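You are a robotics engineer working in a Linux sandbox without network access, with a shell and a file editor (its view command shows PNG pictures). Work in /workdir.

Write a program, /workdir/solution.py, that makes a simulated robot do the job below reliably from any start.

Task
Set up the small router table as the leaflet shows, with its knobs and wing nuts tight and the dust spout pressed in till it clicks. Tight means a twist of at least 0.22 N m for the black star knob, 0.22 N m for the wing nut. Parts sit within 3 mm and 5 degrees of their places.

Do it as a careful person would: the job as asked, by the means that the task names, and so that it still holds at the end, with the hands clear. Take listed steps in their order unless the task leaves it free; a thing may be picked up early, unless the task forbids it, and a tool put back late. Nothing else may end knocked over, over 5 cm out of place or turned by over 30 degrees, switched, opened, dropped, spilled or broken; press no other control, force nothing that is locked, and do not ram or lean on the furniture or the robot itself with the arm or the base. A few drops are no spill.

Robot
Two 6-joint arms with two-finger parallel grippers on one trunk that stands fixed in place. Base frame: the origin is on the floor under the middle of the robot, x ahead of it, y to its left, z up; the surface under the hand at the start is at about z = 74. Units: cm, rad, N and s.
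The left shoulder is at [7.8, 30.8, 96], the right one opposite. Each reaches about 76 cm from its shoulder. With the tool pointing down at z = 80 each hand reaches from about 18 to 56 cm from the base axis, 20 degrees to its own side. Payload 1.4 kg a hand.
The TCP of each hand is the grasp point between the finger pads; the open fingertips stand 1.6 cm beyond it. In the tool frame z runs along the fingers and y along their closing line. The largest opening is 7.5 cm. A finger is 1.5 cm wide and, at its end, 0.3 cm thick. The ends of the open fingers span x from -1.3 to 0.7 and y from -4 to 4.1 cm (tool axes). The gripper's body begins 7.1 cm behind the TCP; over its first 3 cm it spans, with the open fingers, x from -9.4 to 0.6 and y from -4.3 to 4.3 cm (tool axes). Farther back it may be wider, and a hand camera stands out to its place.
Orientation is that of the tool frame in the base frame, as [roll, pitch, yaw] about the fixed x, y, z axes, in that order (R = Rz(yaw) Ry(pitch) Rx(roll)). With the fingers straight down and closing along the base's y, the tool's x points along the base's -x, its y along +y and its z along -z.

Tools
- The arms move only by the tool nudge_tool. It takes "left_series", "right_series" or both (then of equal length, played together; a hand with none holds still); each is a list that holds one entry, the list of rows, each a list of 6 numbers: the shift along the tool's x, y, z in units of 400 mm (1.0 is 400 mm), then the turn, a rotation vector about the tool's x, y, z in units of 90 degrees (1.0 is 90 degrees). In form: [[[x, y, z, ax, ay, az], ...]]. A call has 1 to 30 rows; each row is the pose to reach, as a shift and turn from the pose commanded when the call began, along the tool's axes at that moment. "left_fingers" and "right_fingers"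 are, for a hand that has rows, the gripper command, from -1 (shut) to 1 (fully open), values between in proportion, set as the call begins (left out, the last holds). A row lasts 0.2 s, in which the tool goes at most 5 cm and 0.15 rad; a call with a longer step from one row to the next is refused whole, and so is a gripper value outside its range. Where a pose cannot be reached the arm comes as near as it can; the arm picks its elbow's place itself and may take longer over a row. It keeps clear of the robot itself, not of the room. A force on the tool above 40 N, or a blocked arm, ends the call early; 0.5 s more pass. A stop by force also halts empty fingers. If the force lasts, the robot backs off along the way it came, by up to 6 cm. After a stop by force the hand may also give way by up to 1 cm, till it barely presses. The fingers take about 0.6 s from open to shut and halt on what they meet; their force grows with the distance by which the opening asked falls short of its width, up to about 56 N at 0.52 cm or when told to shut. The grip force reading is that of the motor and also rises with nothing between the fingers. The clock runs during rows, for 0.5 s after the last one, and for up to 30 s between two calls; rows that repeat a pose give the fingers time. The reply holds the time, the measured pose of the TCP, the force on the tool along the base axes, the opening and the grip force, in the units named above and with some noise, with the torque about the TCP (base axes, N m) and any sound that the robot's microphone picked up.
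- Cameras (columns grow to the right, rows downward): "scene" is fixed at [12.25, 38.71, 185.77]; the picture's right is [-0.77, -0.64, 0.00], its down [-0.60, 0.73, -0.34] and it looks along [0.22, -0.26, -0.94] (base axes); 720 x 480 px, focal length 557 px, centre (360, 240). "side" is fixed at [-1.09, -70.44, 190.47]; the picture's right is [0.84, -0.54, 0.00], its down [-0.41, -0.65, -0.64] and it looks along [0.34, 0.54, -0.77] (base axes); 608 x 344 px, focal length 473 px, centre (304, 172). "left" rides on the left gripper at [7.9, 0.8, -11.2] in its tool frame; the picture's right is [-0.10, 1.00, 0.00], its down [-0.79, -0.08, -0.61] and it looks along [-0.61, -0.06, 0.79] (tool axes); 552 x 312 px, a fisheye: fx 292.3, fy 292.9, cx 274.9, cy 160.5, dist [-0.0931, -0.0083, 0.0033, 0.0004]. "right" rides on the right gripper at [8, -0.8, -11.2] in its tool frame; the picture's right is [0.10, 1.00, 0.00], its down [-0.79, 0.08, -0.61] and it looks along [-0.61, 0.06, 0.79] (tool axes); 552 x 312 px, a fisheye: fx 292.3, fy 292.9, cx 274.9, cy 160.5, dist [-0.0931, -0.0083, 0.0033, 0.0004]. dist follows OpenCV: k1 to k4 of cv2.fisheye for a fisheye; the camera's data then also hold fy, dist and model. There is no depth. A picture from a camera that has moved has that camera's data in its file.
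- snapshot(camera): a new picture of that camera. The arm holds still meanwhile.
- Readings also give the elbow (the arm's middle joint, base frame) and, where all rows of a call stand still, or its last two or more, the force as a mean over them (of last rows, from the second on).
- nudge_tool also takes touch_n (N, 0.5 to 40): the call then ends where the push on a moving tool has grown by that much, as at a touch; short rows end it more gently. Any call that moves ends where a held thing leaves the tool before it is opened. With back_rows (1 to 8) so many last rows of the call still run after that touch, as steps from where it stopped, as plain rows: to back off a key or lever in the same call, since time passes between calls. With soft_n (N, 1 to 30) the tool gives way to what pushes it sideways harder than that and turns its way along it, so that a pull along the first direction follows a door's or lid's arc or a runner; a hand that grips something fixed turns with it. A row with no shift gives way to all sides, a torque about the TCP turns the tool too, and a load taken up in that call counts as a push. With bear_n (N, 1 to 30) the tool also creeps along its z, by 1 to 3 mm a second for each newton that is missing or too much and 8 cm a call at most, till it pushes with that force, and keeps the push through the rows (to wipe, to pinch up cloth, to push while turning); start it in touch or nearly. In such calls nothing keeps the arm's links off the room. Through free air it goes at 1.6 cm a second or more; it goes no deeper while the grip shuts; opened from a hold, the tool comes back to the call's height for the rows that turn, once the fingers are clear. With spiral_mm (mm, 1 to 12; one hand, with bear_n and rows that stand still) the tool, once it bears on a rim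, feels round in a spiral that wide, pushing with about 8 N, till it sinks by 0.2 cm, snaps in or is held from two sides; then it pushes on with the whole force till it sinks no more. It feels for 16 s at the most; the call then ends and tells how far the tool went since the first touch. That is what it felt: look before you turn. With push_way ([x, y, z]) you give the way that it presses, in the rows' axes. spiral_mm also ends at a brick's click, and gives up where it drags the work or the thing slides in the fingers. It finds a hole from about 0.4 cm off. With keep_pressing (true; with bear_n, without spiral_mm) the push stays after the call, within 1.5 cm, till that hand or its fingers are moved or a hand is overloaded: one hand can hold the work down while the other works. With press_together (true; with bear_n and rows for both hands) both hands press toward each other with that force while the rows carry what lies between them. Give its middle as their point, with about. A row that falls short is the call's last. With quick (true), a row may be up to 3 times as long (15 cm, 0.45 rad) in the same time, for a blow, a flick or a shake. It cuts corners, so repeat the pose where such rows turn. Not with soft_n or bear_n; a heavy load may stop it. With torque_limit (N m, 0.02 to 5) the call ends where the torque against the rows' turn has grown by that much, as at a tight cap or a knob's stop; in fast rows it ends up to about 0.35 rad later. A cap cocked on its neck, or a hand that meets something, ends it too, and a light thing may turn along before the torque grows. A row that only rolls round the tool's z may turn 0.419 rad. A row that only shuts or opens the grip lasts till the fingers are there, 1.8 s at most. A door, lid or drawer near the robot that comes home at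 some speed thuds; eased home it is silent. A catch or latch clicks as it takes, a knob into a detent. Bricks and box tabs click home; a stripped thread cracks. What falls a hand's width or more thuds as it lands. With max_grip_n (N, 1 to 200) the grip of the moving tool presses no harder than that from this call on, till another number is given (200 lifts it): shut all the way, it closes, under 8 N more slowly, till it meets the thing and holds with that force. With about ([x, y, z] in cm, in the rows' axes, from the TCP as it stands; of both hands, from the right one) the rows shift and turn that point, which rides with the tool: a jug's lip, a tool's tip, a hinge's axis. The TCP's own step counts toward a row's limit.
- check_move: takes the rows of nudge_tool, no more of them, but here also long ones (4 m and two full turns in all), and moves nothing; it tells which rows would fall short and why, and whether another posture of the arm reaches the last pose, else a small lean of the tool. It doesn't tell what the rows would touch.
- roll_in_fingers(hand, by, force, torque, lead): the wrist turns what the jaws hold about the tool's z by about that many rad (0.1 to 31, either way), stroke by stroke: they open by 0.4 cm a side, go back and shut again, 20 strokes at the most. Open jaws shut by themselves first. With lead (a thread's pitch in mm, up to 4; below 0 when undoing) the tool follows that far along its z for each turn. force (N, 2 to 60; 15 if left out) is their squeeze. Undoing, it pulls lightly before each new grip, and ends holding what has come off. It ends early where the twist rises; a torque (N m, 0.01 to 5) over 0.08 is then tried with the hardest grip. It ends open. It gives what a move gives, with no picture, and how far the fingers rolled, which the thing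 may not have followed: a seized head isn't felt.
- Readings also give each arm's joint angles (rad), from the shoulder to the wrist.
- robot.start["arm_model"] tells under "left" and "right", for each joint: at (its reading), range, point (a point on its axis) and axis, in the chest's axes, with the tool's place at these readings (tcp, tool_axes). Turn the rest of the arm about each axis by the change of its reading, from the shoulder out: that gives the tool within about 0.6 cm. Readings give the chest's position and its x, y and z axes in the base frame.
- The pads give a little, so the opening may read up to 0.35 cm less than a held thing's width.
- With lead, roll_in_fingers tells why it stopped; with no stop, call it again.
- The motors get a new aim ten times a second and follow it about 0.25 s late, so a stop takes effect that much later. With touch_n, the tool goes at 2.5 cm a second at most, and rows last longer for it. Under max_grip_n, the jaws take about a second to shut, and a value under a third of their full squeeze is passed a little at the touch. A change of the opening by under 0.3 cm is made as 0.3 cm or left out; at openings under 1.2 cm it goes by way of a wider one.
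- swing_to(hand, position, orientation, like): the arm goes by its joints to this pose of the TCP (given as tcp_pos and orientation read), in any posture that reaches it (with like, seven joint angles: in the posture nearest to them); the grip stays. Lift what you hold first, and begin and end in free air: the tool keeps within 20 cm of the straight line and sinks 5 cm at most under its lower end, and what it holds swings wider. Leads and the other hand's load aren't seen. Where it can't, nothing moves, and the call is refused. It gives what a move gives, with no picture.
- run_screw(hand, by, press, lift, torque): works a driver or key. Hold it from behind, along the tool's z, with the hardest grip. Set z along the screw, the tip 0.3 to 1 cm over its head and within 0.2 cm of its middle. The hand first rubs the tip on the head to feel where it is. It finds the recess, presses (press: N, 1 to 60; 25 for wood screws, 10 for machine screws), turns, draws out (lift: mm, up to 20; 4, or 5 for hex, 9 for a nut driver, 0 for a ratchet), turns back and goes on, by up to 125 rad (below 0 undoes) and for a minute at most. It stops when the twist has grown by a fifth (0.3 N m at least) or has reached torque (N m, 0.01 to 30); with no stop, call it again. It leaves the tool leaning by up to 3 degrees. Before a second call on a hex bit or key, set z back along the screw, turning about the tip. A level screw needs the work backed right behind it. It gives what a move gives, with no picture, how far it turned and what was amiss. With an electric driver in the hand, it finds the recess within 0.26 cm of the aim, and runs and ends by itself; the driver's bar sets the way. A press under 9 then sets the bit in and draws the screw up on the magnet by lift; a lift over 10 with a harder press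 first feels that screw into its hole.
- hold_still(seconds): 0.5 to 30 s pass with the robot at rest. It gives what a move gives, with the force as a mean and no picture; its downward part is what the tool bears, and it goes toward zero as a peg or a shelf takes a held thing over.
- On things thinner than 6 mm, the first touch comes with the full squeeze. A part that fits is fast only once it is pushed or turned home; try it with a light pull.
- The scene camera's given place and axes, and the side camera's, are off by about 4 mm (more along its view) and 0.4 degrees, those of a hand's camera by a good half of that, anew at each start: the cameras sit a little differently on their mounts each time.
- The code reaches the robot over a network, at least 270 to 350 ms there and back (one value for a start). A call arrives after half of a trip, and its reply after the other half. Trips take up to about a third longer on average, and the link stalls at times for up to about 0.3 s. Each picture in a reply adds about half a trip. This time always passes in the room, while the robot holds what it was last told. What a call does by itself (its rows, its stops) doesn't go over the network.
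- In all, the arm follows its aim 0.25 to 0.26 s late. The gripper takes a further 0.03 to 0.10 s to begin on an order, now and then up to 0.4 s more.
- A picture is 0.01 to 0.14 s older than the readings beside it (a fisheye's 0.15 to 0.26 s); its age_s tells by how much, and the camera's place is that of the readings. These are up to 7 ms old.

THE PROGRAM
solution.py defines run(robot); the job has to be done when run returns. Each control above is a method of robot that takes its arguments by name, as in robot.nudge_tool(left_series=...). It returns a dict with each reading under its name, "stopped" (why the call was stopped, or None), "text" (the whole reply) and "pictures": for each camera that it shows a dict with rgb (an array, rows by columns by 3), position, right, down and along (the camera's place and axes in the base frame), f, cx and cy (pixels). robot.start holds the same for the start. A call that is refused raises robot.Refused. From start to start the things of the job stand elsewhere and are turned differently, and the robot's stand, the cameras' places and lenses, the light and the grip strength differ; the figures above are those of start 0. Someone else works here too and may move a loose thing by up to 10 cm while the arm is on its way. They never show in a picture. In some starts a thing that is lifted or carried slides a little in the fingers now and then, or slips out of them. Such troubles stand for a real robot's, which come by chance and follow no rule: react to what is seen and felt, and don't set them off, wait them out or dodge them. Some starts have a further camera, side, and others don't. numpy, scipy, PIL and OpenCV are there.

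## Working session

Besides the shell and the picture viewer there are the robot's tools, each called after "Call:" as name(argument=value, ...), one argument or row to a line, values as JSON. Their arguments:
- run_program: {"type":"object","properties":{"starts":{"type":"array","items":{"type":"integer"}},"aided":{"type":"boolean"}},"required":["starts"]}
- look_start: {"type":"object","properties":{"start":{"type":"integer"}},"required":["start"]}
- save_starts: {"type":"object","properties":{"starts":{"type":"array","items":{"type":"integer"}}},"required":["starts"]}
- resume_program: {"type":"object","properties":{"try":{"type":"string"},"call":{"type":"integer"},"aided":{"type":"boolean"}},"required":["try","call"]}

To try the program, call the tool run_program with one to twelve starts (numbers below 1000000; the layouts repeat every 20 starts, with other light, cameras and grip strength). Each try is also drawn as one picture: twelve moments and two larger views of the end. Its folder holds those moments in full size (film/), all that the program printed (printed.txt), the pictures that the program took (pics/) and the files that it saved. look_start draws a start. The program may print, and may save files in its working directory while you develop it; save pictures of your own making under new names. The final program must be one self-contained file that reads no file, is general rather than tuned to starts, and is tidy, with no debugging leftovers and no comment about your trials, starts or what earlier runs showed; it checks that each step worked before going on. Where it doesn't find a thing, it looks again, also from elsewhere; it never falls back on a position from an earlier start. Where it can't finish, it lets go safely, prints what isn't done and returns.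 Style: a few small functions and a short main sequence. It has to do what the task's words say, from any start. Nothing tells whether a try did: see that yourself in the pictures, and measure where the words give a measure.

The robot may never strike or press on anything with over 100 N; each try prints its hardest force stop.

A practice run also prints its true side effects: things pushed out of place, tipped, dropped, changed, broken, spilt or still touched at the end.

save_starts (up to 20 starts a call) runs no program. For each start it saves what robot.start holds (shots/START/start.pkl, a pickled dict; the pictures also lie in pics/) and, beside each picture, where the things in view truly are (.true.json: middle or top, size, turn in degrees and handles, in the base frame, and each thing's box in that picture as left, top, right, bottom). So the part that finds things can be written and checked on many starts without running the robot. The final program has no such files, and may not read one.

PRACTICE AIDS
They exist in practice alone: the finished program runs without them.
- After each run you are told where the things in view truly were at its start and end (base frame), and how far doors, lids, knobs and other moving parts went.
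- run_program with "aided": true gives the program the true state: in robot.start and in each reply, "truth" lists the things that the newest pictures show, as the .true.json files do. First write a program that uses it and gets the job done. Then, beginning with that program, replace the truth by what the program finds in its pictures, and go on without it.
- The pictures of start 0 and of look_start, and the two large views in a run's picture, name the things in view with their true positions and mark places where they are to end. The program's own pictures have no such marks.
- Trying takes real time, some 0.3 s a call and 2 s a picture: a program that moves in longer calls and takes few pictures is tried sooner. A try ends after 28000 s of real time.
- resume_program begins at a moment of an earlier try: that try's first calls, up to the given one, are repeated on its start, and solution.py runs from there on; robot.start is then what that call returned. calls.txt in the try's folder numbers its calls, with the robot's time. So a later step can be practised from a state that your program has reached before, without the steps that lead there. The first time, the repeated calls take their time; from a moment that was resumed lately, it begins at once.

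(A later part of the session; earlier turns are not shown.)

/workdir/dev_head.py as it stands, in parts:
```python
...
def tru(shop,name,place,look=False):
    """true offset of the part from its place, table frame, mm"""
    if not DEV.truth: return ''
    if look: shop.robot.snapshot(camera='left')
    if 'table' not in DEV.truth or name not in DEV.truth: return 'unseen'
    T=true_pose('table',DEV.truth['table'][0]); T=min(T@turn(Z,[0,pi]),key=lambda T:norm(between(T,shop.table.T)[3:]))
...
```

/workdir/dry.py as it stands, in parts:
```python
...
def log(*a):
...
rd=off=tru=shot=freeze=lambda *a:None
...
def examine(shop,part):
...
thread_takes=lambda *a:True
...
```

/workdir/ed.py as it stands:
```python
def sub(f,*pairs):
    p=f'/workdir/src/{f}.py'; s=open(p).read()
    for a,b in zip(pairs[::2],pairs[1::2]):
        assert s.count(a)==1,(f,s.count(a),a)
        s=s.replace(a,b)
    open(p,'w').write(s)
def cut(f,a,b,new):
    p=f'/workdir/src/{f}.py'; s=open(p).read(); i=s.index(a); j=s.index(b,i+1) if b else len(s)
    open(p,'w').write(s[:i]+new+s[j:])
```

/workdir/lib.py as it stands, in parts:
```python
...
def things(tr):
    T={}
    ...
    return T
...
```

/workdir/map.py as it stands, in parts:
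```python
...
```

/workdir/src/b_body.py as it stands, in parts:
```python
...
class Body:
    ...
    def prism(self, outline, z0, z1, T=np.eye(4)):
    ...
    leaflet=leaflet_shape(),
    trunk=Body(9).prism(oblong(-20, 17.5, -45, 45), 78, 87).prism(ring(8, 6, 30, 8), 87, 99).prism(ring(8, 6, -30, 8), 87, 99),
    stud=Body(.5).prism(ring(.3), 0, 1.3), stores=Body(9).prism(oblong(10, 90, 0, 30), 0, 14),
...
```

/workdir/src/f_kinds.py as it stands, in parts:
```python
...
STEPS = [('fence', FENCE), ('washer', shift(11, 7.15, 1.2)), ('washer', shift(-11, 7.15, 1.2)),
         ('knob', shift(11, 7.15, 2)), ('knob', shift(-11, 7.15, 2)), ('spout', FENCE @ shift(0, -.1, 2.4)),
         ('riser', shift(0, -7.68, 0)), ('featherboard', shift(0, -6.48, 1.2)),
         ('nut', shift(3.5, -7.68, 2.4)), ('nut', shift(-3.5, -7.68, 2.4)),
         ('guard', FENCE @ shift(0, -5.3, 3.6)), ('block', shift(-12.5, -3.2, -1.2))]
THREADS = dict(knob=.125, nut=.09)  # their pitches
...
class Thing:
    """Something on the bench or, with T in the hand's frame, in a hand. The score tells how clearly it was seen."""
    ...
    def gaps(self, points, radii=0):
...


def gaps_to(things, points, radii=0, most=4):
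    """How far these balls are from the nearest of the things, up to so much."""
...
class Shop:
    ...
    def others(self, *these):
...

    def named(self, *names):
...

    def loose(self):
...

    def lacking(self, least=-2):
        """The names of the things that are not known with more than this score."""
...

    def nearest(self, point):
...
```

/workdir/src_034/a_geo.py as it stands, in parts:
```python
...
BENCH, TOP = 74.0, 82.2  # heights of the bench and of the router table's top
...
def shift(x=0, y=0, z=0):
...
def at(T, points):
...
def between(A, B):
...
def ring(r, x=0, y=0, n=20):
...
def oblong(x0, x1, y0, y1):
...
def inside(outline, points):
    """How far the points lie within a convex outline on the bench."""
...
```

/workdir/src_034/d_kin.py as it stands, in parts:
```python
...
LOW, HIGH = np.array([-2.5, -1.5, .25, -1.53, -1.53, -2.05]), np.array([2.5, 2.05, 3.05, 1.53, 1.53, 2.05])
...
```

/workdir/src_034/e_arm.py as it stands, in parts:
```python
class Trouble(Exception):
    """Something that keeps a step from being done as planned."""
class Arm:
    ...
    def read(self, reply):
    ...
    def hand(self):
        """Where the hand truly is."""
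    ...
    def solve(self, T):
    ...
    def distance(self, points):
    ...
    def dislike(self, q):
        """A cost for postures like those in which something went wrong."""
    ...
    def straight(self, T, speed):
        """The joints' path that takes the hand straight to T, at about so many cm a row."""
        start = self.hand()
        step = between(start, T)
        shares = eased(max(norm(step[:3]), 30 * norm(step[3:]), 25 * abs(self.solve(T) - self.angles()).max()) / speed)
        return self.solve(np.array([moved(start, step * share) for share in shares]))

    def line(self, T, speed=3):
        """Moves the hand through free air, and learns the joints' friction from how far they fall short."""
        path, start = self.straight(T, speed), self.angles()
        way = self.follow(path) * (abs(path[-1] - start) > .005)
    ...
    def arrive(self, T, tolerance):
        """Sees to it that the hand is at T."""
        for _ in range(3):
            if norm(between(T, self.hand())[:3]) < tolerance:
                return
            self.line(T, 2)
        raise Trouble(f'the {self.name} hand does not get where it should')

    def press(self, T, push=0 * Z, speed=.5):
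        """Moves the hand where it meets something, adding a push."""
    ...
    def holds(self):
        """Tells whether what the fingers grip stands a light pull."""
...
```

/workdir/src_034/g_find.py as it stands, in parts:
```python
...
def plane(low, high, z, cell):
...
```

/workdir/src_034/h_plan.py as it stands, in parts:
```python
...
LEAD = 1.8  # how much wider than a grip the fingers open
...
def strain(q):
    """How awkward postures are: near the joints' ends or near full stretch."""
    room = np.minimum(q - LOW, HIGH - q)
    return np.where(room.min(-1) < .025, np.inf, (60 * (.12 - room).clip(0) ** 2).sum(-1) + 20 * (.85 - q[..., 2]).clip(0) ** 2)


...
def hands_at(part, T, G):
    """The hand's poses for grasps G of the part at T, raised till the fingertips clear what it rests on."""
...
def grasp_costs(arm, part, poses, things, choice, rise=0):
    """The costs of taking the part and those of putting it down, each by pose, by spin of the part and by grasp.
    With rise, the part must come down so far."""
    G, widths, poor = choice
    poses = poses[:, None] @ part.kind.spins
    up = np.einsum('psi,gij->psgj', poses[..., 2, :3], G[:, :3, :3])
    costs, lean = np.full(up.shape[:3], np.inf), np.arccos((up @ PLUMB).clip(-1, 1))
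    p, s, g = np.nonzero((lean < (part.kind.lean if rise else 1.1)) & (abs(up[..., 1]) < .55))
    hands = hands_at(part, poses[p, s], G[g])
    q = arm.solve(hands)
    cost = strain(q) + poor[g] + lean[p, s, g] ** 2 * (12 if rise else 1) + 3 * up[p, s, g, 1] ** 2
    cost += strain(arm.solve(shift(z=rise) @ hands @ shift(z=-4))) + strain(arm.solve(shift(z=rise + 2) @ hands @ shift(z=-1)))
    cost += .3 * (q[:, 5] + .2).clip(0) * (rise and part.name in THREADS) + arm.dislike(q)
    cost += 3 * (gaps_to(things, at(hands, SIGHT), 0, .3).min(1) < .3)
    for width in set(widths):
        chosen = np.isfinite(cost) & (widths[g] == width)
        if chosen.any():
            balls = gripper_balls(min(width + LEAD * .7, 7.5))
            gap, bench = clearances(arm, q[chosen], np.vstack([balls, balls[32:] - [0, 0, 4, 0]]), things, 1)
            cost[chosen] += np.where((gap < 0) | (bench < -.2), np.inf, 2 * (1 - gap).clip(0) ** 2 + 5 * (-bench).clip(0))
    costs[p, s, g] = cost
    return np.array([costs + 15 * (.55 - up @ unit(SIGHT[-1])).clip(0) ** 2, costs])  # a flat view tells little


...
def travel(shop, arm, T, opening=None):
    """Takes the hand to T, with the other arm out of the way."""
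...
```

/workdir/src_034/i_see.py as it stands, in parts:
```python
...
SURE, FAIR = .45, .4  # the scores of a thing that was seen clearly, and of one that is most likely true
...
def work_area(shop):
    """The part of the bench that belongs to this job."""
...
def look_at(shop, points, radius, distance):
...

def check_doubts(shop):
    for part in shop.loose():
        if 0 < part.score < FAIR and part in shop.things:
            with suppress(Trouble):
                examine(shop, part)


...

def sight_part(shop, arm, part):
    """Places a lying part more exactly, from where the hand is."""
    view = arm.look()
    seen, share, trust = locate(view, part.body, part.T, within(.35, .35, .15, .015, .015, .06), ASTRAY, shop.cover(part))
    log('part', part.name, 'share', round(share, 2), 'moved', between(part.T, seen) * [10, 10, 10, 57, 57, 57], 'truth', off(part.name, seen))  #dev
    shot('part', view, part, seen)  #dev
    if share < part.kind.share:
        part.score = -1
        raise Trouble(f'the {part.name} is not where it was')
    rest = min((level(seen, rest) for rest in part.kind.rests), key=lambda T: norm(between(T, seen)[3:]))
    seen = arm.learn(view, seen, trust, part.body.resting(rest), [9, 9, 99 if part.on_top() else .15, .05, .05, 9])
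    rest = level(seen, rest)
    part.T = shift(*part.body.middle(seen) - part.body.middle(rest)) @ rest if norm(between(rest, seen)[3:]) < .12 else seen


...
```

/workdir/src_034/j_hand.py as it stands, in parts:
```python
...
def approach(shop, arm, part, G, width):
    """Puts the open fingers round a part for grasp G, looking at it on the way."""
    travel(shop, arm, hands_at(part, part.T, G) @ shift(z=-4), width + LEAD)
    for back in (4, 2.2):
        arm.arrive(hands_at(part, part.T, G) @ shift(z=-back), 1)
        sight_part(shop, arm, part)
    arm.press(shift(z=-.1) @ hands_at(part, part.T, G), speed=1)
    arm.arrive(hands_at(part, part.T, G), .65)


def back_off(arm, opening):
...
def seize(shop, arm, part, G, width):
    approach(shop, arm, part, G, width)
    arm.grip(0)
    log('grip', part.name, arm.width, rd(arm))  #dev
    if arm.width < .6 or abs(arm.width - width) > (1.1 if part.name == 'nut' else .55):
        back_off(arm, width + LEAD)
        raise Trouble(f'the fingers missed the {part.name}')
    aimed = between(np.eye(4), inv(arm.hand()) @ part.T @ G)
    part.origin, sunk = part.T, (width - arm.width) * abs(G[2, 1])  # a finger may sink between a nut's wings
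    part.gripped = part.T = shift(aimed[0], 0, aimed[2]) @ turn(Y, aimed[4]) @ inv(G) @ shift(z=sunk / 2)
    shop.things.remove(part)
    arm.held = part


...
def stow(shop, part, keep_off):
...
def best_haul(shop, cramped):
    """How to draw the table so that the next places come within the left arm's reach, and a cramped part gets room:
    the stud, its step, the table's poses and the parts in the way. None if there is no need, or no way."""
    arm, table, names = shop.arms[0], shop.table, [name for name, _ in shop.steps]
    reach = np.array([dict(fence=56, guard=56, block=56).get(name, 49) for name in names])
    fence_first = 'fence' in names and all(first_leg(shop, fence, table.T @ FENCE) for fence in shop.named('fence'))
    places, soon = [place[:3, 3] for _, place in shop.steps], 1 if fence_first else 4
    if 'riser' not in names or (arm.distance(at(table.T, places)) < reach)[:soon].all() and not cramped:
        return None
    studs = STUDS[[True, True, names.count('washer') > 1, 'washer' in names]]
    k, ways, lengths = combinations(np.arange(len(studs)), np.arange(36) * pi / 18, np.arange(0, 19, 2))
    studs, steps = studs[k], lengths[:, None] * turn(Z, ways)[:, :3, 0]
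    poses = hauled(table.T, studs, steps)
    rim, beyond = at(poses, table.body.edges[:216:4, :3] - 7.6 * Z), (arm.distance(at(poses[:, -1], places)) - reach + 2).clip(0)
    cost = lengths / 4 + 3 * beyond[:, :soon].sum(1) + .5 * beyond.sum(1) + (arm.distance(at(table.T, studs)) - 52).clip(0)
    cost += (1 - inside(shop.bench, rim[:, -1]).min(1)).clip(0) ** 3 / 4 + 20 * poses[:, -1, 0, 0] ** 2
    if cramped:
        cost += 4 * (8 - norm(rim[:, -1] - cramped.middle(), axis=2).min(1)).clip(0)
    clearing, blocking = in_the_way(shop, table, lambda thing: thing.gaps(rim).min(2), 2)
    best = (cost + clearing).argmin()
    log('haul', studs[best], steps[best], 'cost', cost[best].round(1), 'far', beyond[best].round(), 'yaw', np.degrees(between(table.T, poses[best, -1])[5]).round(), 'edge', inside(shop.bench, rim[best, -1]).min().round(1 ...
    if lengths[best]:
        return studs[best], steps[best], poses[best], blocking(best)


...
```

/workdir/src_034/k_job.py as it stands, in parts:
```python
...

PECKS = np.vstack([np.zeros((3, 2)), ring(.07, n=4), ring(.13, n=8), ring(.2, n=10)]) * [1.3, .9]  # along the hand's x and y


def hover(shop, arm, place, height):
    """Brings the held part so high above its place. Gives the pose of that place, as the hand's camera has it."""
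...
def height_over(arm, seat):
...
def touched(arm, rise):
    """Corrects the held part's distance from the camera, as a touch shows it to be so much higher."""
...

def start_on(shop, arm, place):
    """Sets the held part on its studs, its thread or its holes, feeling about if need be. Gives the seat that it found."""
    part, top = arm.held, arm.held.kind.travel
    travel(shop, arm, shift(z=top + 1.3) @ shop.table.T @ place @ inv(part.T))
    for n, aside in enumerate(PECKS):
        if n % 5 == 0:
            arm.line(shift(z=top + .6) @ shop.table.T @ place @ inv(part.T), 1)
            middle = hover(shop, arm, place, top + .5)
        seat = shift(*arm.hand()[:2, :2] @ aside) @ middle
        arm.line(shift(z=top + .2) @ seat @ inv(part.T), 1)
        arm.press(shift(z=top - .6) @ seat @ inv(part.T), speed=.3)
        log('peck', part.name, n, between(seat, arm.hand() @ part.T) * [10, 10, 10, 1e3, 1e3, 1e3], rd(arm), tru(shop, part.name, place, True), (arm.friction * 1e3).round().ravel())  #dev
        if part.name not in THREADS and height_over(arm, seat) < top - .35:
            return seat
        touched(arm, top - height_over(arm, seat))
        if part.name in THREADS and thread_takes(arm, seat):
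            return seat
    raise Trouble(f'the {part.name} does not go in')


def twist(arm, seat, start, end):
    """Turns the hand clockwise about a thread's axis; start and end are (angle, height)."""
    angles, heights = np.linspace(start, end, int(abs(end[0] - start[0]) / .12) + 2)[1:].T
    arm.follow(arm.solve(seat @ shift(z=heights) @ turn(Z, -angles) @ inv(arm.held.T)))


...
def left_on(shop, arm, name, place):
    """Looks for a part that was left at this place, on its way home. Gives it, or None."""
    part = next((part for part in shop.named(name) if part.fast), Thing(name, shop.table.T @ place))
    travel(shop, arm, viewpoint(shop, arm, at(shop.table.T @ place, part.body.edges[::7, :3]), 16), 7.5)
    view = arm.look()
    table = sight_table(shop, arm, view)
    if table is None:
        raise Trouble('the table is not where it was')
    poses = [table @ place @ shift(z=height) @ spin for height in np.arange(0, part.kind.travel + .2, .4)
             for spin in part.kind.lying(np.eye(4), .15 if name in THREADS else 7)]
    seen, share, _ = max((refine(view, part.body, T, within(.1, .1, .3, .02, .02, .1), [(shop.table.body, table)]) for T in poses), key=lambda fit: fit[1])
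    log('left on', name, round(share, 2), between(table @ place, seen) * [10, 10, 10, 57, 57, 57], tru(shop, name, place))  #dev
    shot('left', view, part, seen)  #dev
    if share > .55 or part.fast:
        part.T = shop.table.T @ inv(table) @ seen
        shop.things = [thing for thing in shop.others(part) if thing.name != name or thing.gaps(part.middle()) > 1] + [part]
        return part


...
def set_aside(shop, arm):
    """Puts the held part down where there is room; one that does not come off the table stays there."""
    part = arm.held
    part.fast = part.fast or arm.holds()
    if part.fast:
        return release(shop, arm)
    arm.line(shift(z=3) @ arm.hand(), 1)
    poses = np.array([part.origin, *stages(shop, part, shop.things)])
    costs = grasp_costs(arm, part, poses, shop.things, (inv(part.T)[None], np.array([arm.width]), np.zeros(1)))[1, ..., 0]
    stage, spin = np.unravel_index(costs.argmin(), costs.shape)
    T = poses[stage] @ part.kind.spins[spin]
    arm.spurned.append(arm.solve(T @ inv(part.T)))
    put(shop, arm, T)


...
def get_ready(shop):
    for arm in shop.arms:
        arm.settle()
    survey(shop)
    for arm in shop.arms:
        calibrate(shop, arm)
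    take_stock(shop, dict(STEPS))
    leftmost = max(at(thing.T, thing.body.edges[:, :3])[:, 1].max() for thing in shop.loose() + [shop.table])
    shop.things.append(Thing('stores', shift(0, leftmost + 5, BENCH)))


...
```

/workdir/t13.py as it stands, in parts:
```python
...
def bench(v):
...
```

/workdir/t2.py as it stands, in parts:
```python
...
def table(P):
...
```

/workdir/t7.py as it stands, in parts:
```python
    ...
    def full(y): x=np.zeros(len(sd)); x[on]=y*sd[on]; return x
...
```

```bash
cd /workdir; grep "peck\|SPIRAL\|after\|settled\|held\|Trace\|Error" runs/037*/log.txt | cut -c1-420
```

```text
[121 299] held washer share 0.64 moved [ 0.25 -0.11 -0.1  -0.01  0.1   0.  ] truth [-6.34 -5.23  1.58] tilt 0.1/1 yaw 27.3/118.0 w 2.24
[123 301] held washer share 0.64 moved [ 0.   -0.02  0.01 -0.01  0.01  0.  ] truth [-4.4  -5.46  1.98] tilt 0.2/1 yaw 27.1/118.0 w 2.24
[127 307] peck (0, 0) [ 0.21  0.71 16.57  2.49 -3.54 -1.22] F [1.6, -1.0, 8.9] M [0.0, 0.05, -0.05] w 2.24 lag [ -0.  32.  34. -47.   2. -17.] TRUE [ 4.35 -1.41 15.  ] tilt 1 yaw 91.0
[128 325] SPIRAL {'stopped': None, 'time_s': 324.7, "left joints allow a turn about the tool's z of": [2.094, -1.92], 'the left tool went since the first touch': [-0.07, -0.02, 0.04]}
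[129 325] after [ -0.57  -0.56  16.15 -17.68 -93.26  15.4 ] F [6.6, -2.3, 8.2] M [0.03, -0.02, 0.0] w 2.24 lag [   6.  170. -222.  159.   18.    2.] TRUE [ 5.35 -1.41 15.  ] tilt 4 yaw 92.0
[131 326] settled [  0.82   0.34  16.25 -19.89 -94.82  15.75] F [0.5, 0.2, 2.3] M [-0.01, -0.07, 0.0] w 2.24 lag [-1. -0.  3.  2. -0. -1.] TRUE [ 5.35 -1.41 15.  ] tilt 4 yaw 92.0
[134 332] held washer share 0.64 moved [-0.12 -0.14  0.08  0.01  0.34 -0.  ] truth [-3.33 -5.48  2.33] tilt 0.5/2 yaw 26.9/118.0 w 2.24
[136 334] held washer share 0.58 moved [-0.   -0.01  0.02  0.    0.13 -0.  ] truth [-4.51 -4.16  1.51] tilt 0.7/2 yaw 27.3/118.0 w 2.24
[140 340] peck (-0.3, 0) [ -0.06  -0.61  17.06  -3.02 -11.82   2.75] F [-1.1, -0.1, 8.0] M [0.05, -0.07, -0.01] w 2.24 lag [  7.  30.  41. -43.  20.   2.] TRUE [ 3.35 -1.41 15.  ] tilt 1 yaw 91.0
[141 357] SPIRAL {'stopped': None, 'time_s': 357.3, "left joints allow a turn about the tool's z of": [2.094, -2.094], 'the left tool went since the first touch': [-0.19, -0.03, 0.01]}
[142 357] after [ -2.25  -1.35  16.63 -20.81 -82.31   6.34] F [6.3, -1.9, 8.2] M [0.06, -0.02, 0.02] w 2.24 lag [  12.  143. -168.  123.   29.    9.] TRUE [ 2.35 -2.41 15.  ] tilt 3 yaw 92.0
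[144 359] settled [ -1.01  -1.4   16.26 -20.24 -84.53   6.84] F [1.0, -0.8, 3.5] M [0.03, 0.0, -0.01] w 2.24 lag [ 1. -2.  4.  2.  2.  1.] TRUE [ 2.35 -2.41 15.  ] tilt 3 yaw 92.0
[147 364] held washer share 0.72 moved [-0.2  -0.16  0.11 -0.03  0.48  0.01] truth [-4.21 -4.59  1.66] tilt 0.3/2 yaw 27.3/119.0 w 2.24
[149 366] held washer share 0.81 moved [-0.88  0.11  1.3  -0.07 -0.53  0.01] truth [-4.68 -5.42  0.16] tilt 0.2/2 yaw 27.1/119.0 w 2.24
[153 372] peck (0.2, 0) [  4.62   0.06  14.73  -4.37 -14.58   0.97] F [6.1, -2.8, 1.8] M [0.06, 0.06, 0.04] w 2.24 lag [ -1. -28.  17. -25.   1.  15.] TRUE [ 6.35 -1.41 15.  ] tilt 1 yaw 92.0
[154 390] SPIRAL {'stopped': None, 'time_s': 390.3, "left joints allow a turn about the tool's z of": [2.094, -1.92], 'the left tool went since the first touch': [-0.19, 0.22, 0.04]}
[155 390] after [   3.49   -1.07   15.44  -14.85 -141.29  -19.01] F [2.1, 3.1, 8.9] M [0.01, -0.01, -0.05] w 2.24 lag [  13.  141. -299.  239.   30.    3.] TRUE [ 6.35  0.59 16.  ] tilt 5 yaw 91.0
[157 392] settled [   4.73    0.6    15.73  -12.56 -142.62  -16.32] F [0.0, 0.5, 1.7] M [0.01, -0.03, 0.02] w 2.24 lag [-1. -0.  3.  0.  3. -0.] TRUE [ 6.35  0.59 16.  ] tilt 5 yaw 91.0
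[160 397] held washer share 0.74 moved [ 0.93  0.14 -1.29  0.1   1.05 -0.02] truth [-3.07 -5.12  2.75] tilt 1.0/4 yaw 27.2/119.0 w 2.24
[162 400] held washer share 0.77 moved [-0.05 -0.03  0.07 -0.02 -0.03  0.  ] truth [-5.18 -4.4   1.12] tilt 0.2/3 yaw 27.0/119.0 w 2.24
[166 405] peck (0, 0.3) [ 0.72  3.   16.63 -0.92 -7.72  1.37] F [1.0, -1.1, 8.7] M [0.0, 0.0, 0.05] w 2.21 lag [  0.  38.  24. -36.   1.   1.] TRUE [ 3.35  1.59 15.  ] tilt 2 yaw 92.0
[167 423] SPIRAL {'stopped': None, 'time_s': 422.9, "left joints allow a turn about the tool's z of": [2.094, -1.92], 'the left tool went since the first touch': [-0.18, 0.09, 0.01]}
[168 423] after [ -1.64   1.14  16.47   4.79 -83.61   5.05] F [6.0, -0.5, 8.3] M [0.0, -0.03, -0.01] w 2.21 lag [  16.  140. -163.  115.   35.   13.] TRUE [ 3.35  2.59 15.  ] tilt 2 yaw 93.0
[170 424] settled [  0.23   2.71  16.6    4.57 -89.01   4.55] F [1.8, -1.3, 2.9] M [0.02, 0.0, 0.04] w 2.21 lag [-2.  2. -2.  6.  2. -3.] TRUE [ 3.35  2.59 15.  ] tilt 2 yaw 93.0
[173 429] held washer share 0.65 moved [ 0.01 -0.08  0.09  0.02  0.36 -0.  ] truth [-3.58 -4.5   1.78] tilt 0.6/4 yaw 27.2/120.0 w 2.21
[175 431] held washer share 0.78 moved [-0.08  0.08  0.    0.01 -0.11 -0.  ] truth [-5.44 -4.07  0.22] tilt 0.5/4 yaw 27.2/120.0 w 2.21
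[179 437] peck (0, -0.3) [ 1.72 -3.24 17.15 -4.62 -9.6  -1.79] F [0.3, 1.3, 7.6] M [0.0, 0.06, -0.04] w 2.21 lag [ -9.  36.  28. -37.  -1. -19.] TRUE [ 5.35 -2.41 15.  ] tilt 3 yaw 93.0
[180 455] SPIRAL {'stopped': None, 'time_s': 454.6, "left joints allow a turn about the tool's z of": [2.094, -1.92], 'the left tool went since the first touch': [-0.28, -0.21, 0.0]}
[181 455] after [  0.05  -3.24  16.56  -0.24 -70.26  23.86] F [3.4, -1.0, 8.0] M [0.09, 0.0, 0.04] w 2.21 lag [   0.  121. -131.   89.   30.    9.] TRUE [ 3.35 -4.41 15.  ] tilt 0 yaw 94.0
[183 456] settled [  0.81  -3.64  16.12   1.14 -70.32  23.07] F [1.0, -1.2, 2.7] M [0.04, -0.05, 0.05] w 2.21 lag [ 1. -3.  6. -0.  2.  1.] TRUE [ 3.35 -4.41 15.  ] tilt 0 yaw 94.0
[186 461] held washer share 0.76 moved [ 0.04 -0.18 -0.   -0.02  0.09  0.  ] truth [-3.68 -4.52  1.06] tilt 0.2/4 yaw 27.2/120.0 w 2.21
[188 463] held washer share 0.76 moved [-0.    0.15  0.02  0.01  0.06 -0.  ] truth [-4.23 -4.8   2.08] tilt 0.2/4 yaw 27.2/120.0 w 2.21
[192 468] peck (-0.2, 0.2) [-1.26  0.85 15.65 -0.72 -4.19 -3.9 ] F [3.4, -1.1, 9.8] M [0.04, 0.04, 0.01] w 2.21 lag [  1.  30.  35. -43.  20.  13.] TRUE [ 3.35 -0.41 15.  ] tilt 3 yaw 93.0
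[193 486] SPIRAL {'stopped': None, 'time_s': 486.0, "left joints allow a turn about the tool's z of": [2.094, -2.094], 'the left tool went since the first touch': [-0.27, -0.11, 0.02]}
[194 486] after [ -2.57   0.33  15.22 -21.93 -93.57 -15.34] F [4.8, -1.5, 6.3] M [0.01, -0.08, 0.04] w 2.21 lag [   6.  156. -197.  152.   29.    5.] TRUE [ 2.35 -1.41 15.  ] tilt 1 yaw 93.0
[196 488] settled [ -1.3   -0.06  14.99 -21.14 -94.67 -13.56] F [0.5, -0.5, 2.0] M [-0.01, -0.01, 0.03] w 2.21 lag [ 1. -3.  7. -0.  3.  2.] TRUE [ 2.35 -1.41 15.  ] tilt 1 yaw 93.0
```

```bash
cd /workdir; cat t61.py; S=2 N=1 python3 sv.py 034_start43 123; grep "DONE\|check" runs/034_start43/log.txt | cut -c1-200 | head; grep -h "DONE washer" runs/034_*/log.txt | cut -c1-100
```

```text
exec(open('lib.py').read())
run=sys.argv[1]; D,files=load_run(run); ims=[]
x0,y0,x1,y1=map(int,sys.argv[2].split(','))
for call in map(int,sys.argv[3:]):
    S=[s for s in D['shots'] if s['call']==call]
    v=View(picture(files[call])); items=[]
    for s in S:
        v.T=s['cam']; v.free=np.unpackbits(s['free'])[:v.free.size].reshape(v.free.shape)>0
        b=SHAPES[s['name']]
        if s.get('body'): b=Body(1); b.__dict__.update(s['body'])
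        if s['T'] is not None: items.append((b,s['T'],inv(s['cam'])@s['T']))
    items=[(b,v.T@rel) for b,T,rel in items]
    for it in ([],items):
        im=overlay(v,it,6,gamma=.8)[y0*6:y1*6,x0*6:x1*6].copy(); cv2.putText(im,str(call),(5,20),0,.7,(0,255,255),2); ims.append(im)
grid(ims,2,'view/sv.png')
[82 194] check fence 0.87 [ 0.8  -0.15  0.31 -0.01 -0.38 -0.25] TRUE [ 0.57 -0.75 -0.  ] tilt 0 yaw 0.0
[83 194] DONE fence TRUE [ 0.57 -0.75 -0.  ] tilt 0 yaw 0.0
[266 554] check washer 0.47 [ 1.01 -5.54  1.88  1.66 -0.32 -0.03] TRUE [ 1.35 -8.41  7.  ] tilt 90 yaw -92.0
[269 566] check washer 0.37 [ 2.81 -4.48 -0.13  0.72 -0.59 -0.03] TRUE [ 1.35 -8.41  7.  ] tilt 90 yaw -92.0
[272 579] check washer 0.41 [ 1.9  -6.76  2.1  -0.63  0.33 -0.02] TRUE [ 1.35 -8.41  7.  ] tilt 90 yaw -92.0
[93 234] DONE washer TRUE [-0.61 -0.08 -0.  ] tilt 0 yaw -107.0
[137 327] DONE washer TRUE [ 1.39  0.13 -0.  ] tilt 0 yaw -2.0
[176 511] DONE washer TRUE [ 1.38  0.43 -0.  ] tilt 0 yaw -20.0
[325 896] DONE washer TRUE [ 0.43  0.77 -0.  ] tilt 0 yaw -67.0
[143 420] DONE washer TRUE [ 0.8  -0.38 -0.  ] tilt 0 yaw 145.0
[193 536] DONE washer TRUE [ 0.82 -0.34 -0.  ] tilt 0 yaw 147.0
[198 410] DONE washer TRUE [-0.59  0.26 -0.  ] tilt 0 yaw -52.0
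[246 524] DONE washer TRUE [-1.43  0.23 -0.  ] tilt 0 yaw 128.0
[97 239] DONE washer TRUE [ 1.39 -0.13 -0.  ] tilt 0 yaw 165.0
[138 331] DONE washer TRUE [ 0.39 -0.92 -0.  ] tilt 0 yaw 138.0
[158 488] DONE washer TRUE [ 0.39  0.92 -0.  ] tilt 0 yaw -116.0
[178 488] DONE washer TRUE [ 1.7   0.44 -0.  ] tilt 0 yaw -145.0
[229 607] DONE washer TRUE [-0.62  0.57 -0.  ] tilt 0 yaw 53.0
[124 310] DONE washer TRUE [ 0.59  0.74 -0.  ] tilt 0 yaw 145.0
[176 432] DONE washer TRUE [-0.57 -0.23 -0.  ] tilt 0 yaw -172.0
[109 266] DONE washer TRUE [-0.41 -0.26 -0.  ] tilt 0 yaw 69.0
[147 354] DONE washer TRUE [ 2.43 -1.23 -0.  ] tilt 0 yaw 174.0
[147 384] DONE washer TRUE [ 0.5 -1.  -0. ] tilt 0 yaw 26.0
[159 420] DONE washer TRUE [ 1.41 -1.24 -0.  ] tilt 0 yaw 15.0
[230 619] DONE washer TRUE [ 1.89  0.02 -0.  ] tilt 0 yaw 20.0
```

View /workdir/view/sv.png

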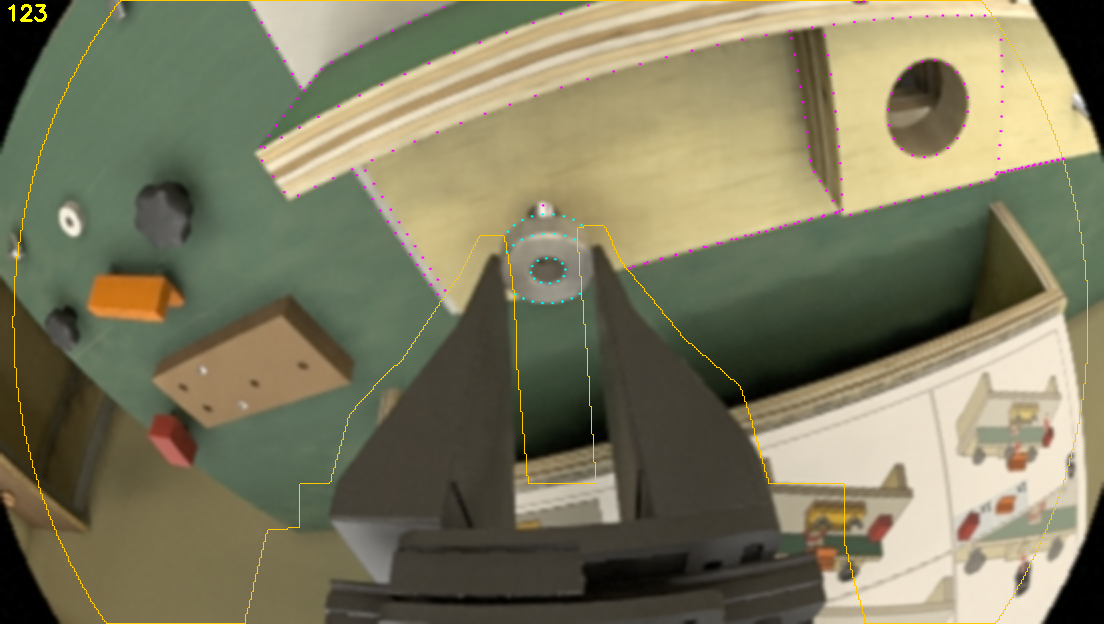

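```bash
cd /workdir; grep -h " pull " runs/034_*/log.txt | awk '{printf "%.2f\n",$4}' | sort -n | tr '\n' ' '; cat > /tmp/e.py <<'E'
from ed import *
# body, strain
sub('b_body',"oblong(-20, 17.5, -45, 45), 78, 87).prism(ring(8, 6, 30, 8), 87, 99).prism(ring(8, 6, -30, 8), 87, 99)",
 "oblong(-20, 18.7, -45, 45), 77, 87.5).prism(ring(8.5, 6, 30, 8), 87, 103).prism(ring(8.5, 6, -30, 8), 87, 103)")
sub('h_plan',"""    room = np.minimum(q - LOW, HIGH - q)
    return np.where(room.min(-1) < .025, np.inf, (60 * (.12 - room).clip(0) ** 2).sum(-1) + 20 * (.85 - q[..., 2]).clip(0) ** 2)""",
"""    room, bend = np.minimum(q - LOW, HIGH - q), q[..., 2]
    return np.where((room.min(-1) < .025) | (bend < .6), np.inf, (60 * (.12 - room).clip(0) ** 2).sum(-1) + 20 * (1 - bend).clip(0) ** 2)""",
"    cost += .3 * (q[:, 5] + .2).clip(0) * (rise and part.name in THREADS) + arm.dislike(q)\n",
"    cost += bool(rise) * (.3 * (q[:, 5] + .2).clip(0) * (part.name in THREADS) + 8 * (1.3 - q[:, 2]).clip(0) ** 2) + arm.dislike(q)\n")
sub('e_arm',"""        for _ in range(3):
            if norm(between(T, self.hand())[:3]) < tolerance:
                return
            self.line(T, 2)
""","""        for _ in range(3):
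            if norm(between(T, self.hand())[:3]) < tolerance:
                return
            if self.solve(T)[2] > .45:  # a straighter arm does not follow its aim
                self.line(T, 2)
""","""        start = self.hand()
        self.press(shift(z=.8) @ start)
        log('pull', self.hand()[2, 3] - start[2, 3], rd(self))  #dev
        if self.hand()[2, 3] - start[2, 3] > .4:
            return False
        self.press(start)
""","""        start = self.hand()
        for rise in (.8, 1):
            self.press(shift(z=rise) @ start)
            log('pull', self.hand()[2, 3] - start[2, 3], rd(self))  #dev
            if self.hand()[2, 3] - start[2, 3] > rise / 2:
                return False
        self.press(start)
""")
sub('i_see',"[3:]) < .12 else seen","[3:]) < .2 else seen")
sub('j_hand',"""    arm.press(shift(z=-.1) @ hands_at(part, part.T, G), speed=1)
    arm.arrive""","""    if arm.solve(hands_at(part, part.T, G))[2] > .45:
        arm.press(shift(z=-.1) @ hands_at(part, part.T, G), speed=1)
    arm.arrive""",
"""(1.1 if part.name == 'nut' else .55):
        back_off(arm, width + LEAD)
""","""dict(nut=1.1, block=.35).get(part.name, .55):
        part.score = -1
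        back_off(arm, width + LEAD)
""","""    if cramped:
        cost += 4""","""    cost += 3 * (25.5 - arm.distance(at(poses[:, -1], places))).clip(0).sum(1)  # the camera needs room by the shoulder
    if cramped:
        cost += 4""")
# seeking
cut('i_see','def check_doubts','def sight_part','''def spots(shop):
    """Places from over which the hands' cameras see the whole bench."""
    area = work_area(shop)
    points = plane(area.min(0) + 7, area.max(0), BENCH + 1, 13).reshape(-1, 3)
    points = points[(gaps_to(shop.named('table', 'leaflet'), points) > -4) & (inside(area, points) > 0)]
    return [point for point in points if shop.nearest(point).distance(point) < 78]


def look_over(shop, point):
    log('sweep', point, shop.lacking(FAIR))  #dev
    with suppress(Trouble):
        look_at(shop, np.c_[ring(6, *point[:2]), np.full(20, point[2])], 15, 25)


def take_stock(shop):
    """Takes a closer look at doubtful parts, and goes over the bench while one is lacking."""
    for part in shop.loose():
        if 0 < part.score < FAIR and part in shop.things:
            with suppress(Trouble):
                examine(shop, part)
    for point in spots(shop):
        if set(shop.lacking()) - {'rack'}:
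            look_over(shop, point)


def uncover(shop, part):
    """Examines a part; if it does not show well, what lies on it is moved away."""
    seen = examine(shop, part)
    over = [other for other in shop.loose() if other is not seen and other.gaps(part.middle()) < 2]
    if over and not (seen and seen.score > SURE):
        stow(shop, over[0], [Thing(part.name, shift(x, y) @ part.T) for x, y in ring(4, n=6)])
        seen = examine(shop, part)
    return seen


def seek(shop, name):
    """A part of this kind, seen from close by. If there is none where it was, it is looked for farther and farther."""
    doubtful = []
    for search, *where in [(bool,), (survey,), (search_top, name), *((look_over, point) for point in spots(shop))]:
        search(shop, *where)
        for part in sorted(shop.named(name), key=lambda part: (part.score < FAIR, shop.arms[0].distance(part.middle()))):
            score, seen = part.score, uncover(shop, part)
            if seen and max(score, seen.score) > FAIR:
                return seen
            if seen:
                doubtful.append(seen)
                shop.things = shop.others(seen)
    if not doubtful:
        raise Trouble(f'no {name} is to be found')
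    shop.things.append(max(doubtful, key=lambda part: part.score))
    return shop.things[-1]


''')
sub('k_job',"take_stock(shop, dict(STEPS))","take_stock(shop)",
"""PECKS = np.vstack([np.zeros((3, 2)), ring(.07, n=4), ring(.13, n=8), ring(.2, n=10)]) * [1.3, .9]  # along the hand's x and y


""","",
"    part.fast = part.fast or arm.holds()\n","    part.fast = part.fast or part.name in (*THREADS, 'spout') and arm.holds()\n",
"""    if share > .55 or part.fast:
        part.T = shop.table.T @ inv(table) @ seen
        shop.things = [thing for thing in shop.others(part) if thing.name != name or thing.gaps(part.middle()) > 1] + [part]
        return part
""","""    shop.things = shop.others(part)
    if share > .55 or part.fast and (part.score > 0 or share > .35):
        part.T = shop.table.T @ inv(table) @ seen
        shop.things = [thing for thing in shop.things if thing.name != name or thing.gaps(part.middle()) > 1] + [part]
        return part
""")
cut('k_job','def start_on','def twist','''def likeliest(misses):
    """Where a hole most likely is after these misses, from where it was seen; along the hand's x and y."""
    places = plane((-.5, -.4), (.51, .41), 0, .025)[..., :2].reshape(-1, 2)
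    chance = (1 + ((places / [.3, .2]) ** 2).sum(1)) ** -3
    for miss in misses:
        chance *= 1 - .55 * np.exp(-((places - miss) ** 2).sum(1) / .1 ** 2)
    return places[chance.argmax()]


def start_on(shop, arm, place):
    """Sets the held part on its studs, its thread or its holes, feeling about if need be. Gives the seat that it found."""
    part, top, misses, drift = arm.held, arm.held.kind.travel, [], np.zeros(3)
    travel(shop, arm, shift(z=top + 1.3) @ shop.table.T @ place @ inv(part.T))
    for n in range(15 if part.name in THREADS else 35):
        if n % 5 == 0:
            arm.line(shift(z=top + .6) @ shop.table.T @ place @ inv(part.T), 1)
            middle = hover(shop, arm, place, top + .5)
        seat = shift(*arm.hand()[:2, :2] @ likeliest(misses)) @ middle
        arm.line(shift(*(top + .2) * Z - drift) @ seat @ inv(part.T), 1)
        arm.press(shift(*(top - .6) * Z - drift) @ seat @ inv(part.T), -2 * Z * (n > 2), .3)
        log('peck', part.name, n, between(middle, arm.hand() @ part.T) * [10, 10, 10, 1e3, 1e3, 1e3], rd(arm), tru(shop, part.name, place, True), 'aim', between(middle, seat)[:2] * 10, 'drift', drift[:2] * 10)  #dev
        if part.name not in THREADS and height_over(arm, seat) < top - .35:
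            return seat
        misses.append(between(middle, arm.hand() @ part.T)[:2] @ arm.hand()[:2, :2])
        drift = (drift + .3 * between(seat, arm.hand() @ part.T)[:3] * [1, 1, 0]).clip(-.25, .25)
        touched(arm, top - height_over(arm, seat))
        if part.name in THREADS and thread_takes(arm, seat):
            return seat
    raise Trouble(f'the {part.name} does not go in')


''')
E
PYTHONPATH=. python3 /tmp/e.py; cat > /tmp/t.py <<'E'
exec(open('lib.py').read())
m=[]
for n in range(35): m.append(likeliest(m))
print((np.array(m)*10).round(1).tolist())
E
python3 /tmp/t.py; cat dry.py | head -40
```

```text
0.03 0.03 0.04 0.05 0.05 0.05 0.06 0.06 0.06 0.07 0.07 0.08 0.08 0.09 0.09 0.09 0.09 0.09 0.10 0.10 0.11 0.11 0.12 0.12 0.13 0.13 0.13 0.14 0.15 0.17 0.17 0.18 0.18 0.19 0.21 0.58 0.65 0.72 0.74 0.76 0.79 0.81 0.85 0.89 1.07 1.11 1.41 [[0.0, 0.0], [-1.0, 0.0], [1.0, 0.0], [0.0, -0.7], [0.0, 0.8], [-1.7, 0.0], [1.8, 0.0], [-1.0, -1.0], [1.0, 1.0], [1.0, -1.0], [-1.0, 1.0], [-2.5, -0.2], [2.5, 0.3], [0.0, -1.5], [0.0, 1.5], [-2.0, 1.0], [2.0, -1.0], [-1.7, -1.2], [1.8, 1.3], [-0.5, 0.0], [0.8, -0.2], [-3.0, 0.5], [3.0, -0.5], [-1.0, 1.8], [1.0, -1.7], [0.8, 1.8], [-0.7, -2.0], [-3.0, -1.0], [3.0, 1.0], [-2.2, 1.8], [2.3, -1.7], [-1.2, -0.5], [0.8, 0.5], [2.0, 2.0], [3.8, 0.0]]
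exec(open('lib.py').read())
import types,time,traceback,os
VERB=os.environ.get('V')
def log(*a):
    if VERB and (a[0] in('plan','drag','haul') or VERB=='2'): print('  ',*a)
    if a[0]=='plan': EV.append(a[1][:4]+('!' if isinstance(a[2],str) else a[6][0]+f'{a[5]:.0f}'))
    if a[0]=='drag': EV.append('DRAG')
    if a[0]=='haul': EV.append(f'HAUL{a[2][:2].round()}y{a[8]:.0f}e{a[10]:.0f}{a[11] or ""}')
rd=off=tru=shot=freeze=lambda *a:None
def follow(s,path,push=0,opening=None):
    if np.isinf(strain(np.array(path))).any(): EV.append('LIMIT')
    s.q=s.aim=np.array(path[-1]); s.width=opening or s.width; s.reply={'left_moment':[0,0,1],'heard':'snap'}; return np.zeros(6)
Arm.follow=follow; Arm.look=lambda s:None; Arm.settle=lambda s:None
def grip(s,o): s.width=o or W[0]
Arm.grip=grip; W=[0]
_pick=pick
def pick(shop,arm,part,G,width): W[0]=width; _pick(shop,arm,part,G,width)
sight_part=sight_held=lambda *a:None
sight_table=lambda shop,*a:shop.table.T
def examine(shop,part):
    p=part.middle(); arm=shop.nearest(p); travel(shop,arm,viewpoint(shop,arm,p+1.2*(at(part.T,part.body.edges[::7,:3])-p),16+norm(np.ptp(part.body.edges[:,:3],axis=0))/3),7.5); e=arm.camera()[:3,3]-p; VIEWS.append(f'{np.degrees(np.arccos(unit(e)[2])):.0f}/{norm(e):.0f}'); return part
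thread_takes=lambda *a:True
check=lambda *a:None; snap_in=lambda *a:None
CACHE=pickle.load(open('dry.pkl','rb')) if os.path.exists('dry.pkl') else {}
for st in map(int,sys.argv[1:]):
    S=pickle.load(open(f'shots/{st}/start.pkl','rb')); tr=all_truth(st); EV=[]; VIEWS=[]; t0=time.time()
    shop=Shop(types.SimpleNamespace(start=S))
    if st not in CACHE:
        v=View(S['pictures']['scene']); b=bench_outline(v); L=find(v,['leaflet'],b)[0]; v.blank(L.body,L.T); R=find(v,['rack'],b)
        CACHE[st]=b,L.T,R[0].T if R else None; pickle.dump(CACHE,open('dry.pkl','wb'))
    shop.bench,L,R=CACHE[st]
    shop.things+=[Thing(k,true_pose(k,t)) for k,ts in tr.items() for t in ts if k in HEIGHT or k=='table']+[Thing('leaflet',L)]+([Thing('rack',R)] if R is not None else [])
    shop.table=shop.named('table')[0]
    shop.things.append(Thing('stores',shift(0,5+max(at(t.T,t.body.edges[:,:3])[:,1].max() for t in shop.loose()),BENCH)))
    if os.environ.get('CACHE'): continue
    try:
        while shop.steps: fit(shop); shop.steps.pop(0)
    except Trouble as e: EV.append(f'TROUBLE {e}'); exec(open('map.py').read()); draw_map(shop,f'view/map{st}.png'); pickle.dump([(t.name,t.T) for t in shop.things],open(f'/tmp/th{st}.pkl','wb'))
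    print(st,*EV,*(VIEWS if VERB else []),f'{time.time()-t0:.0f}s',flush=True)
```

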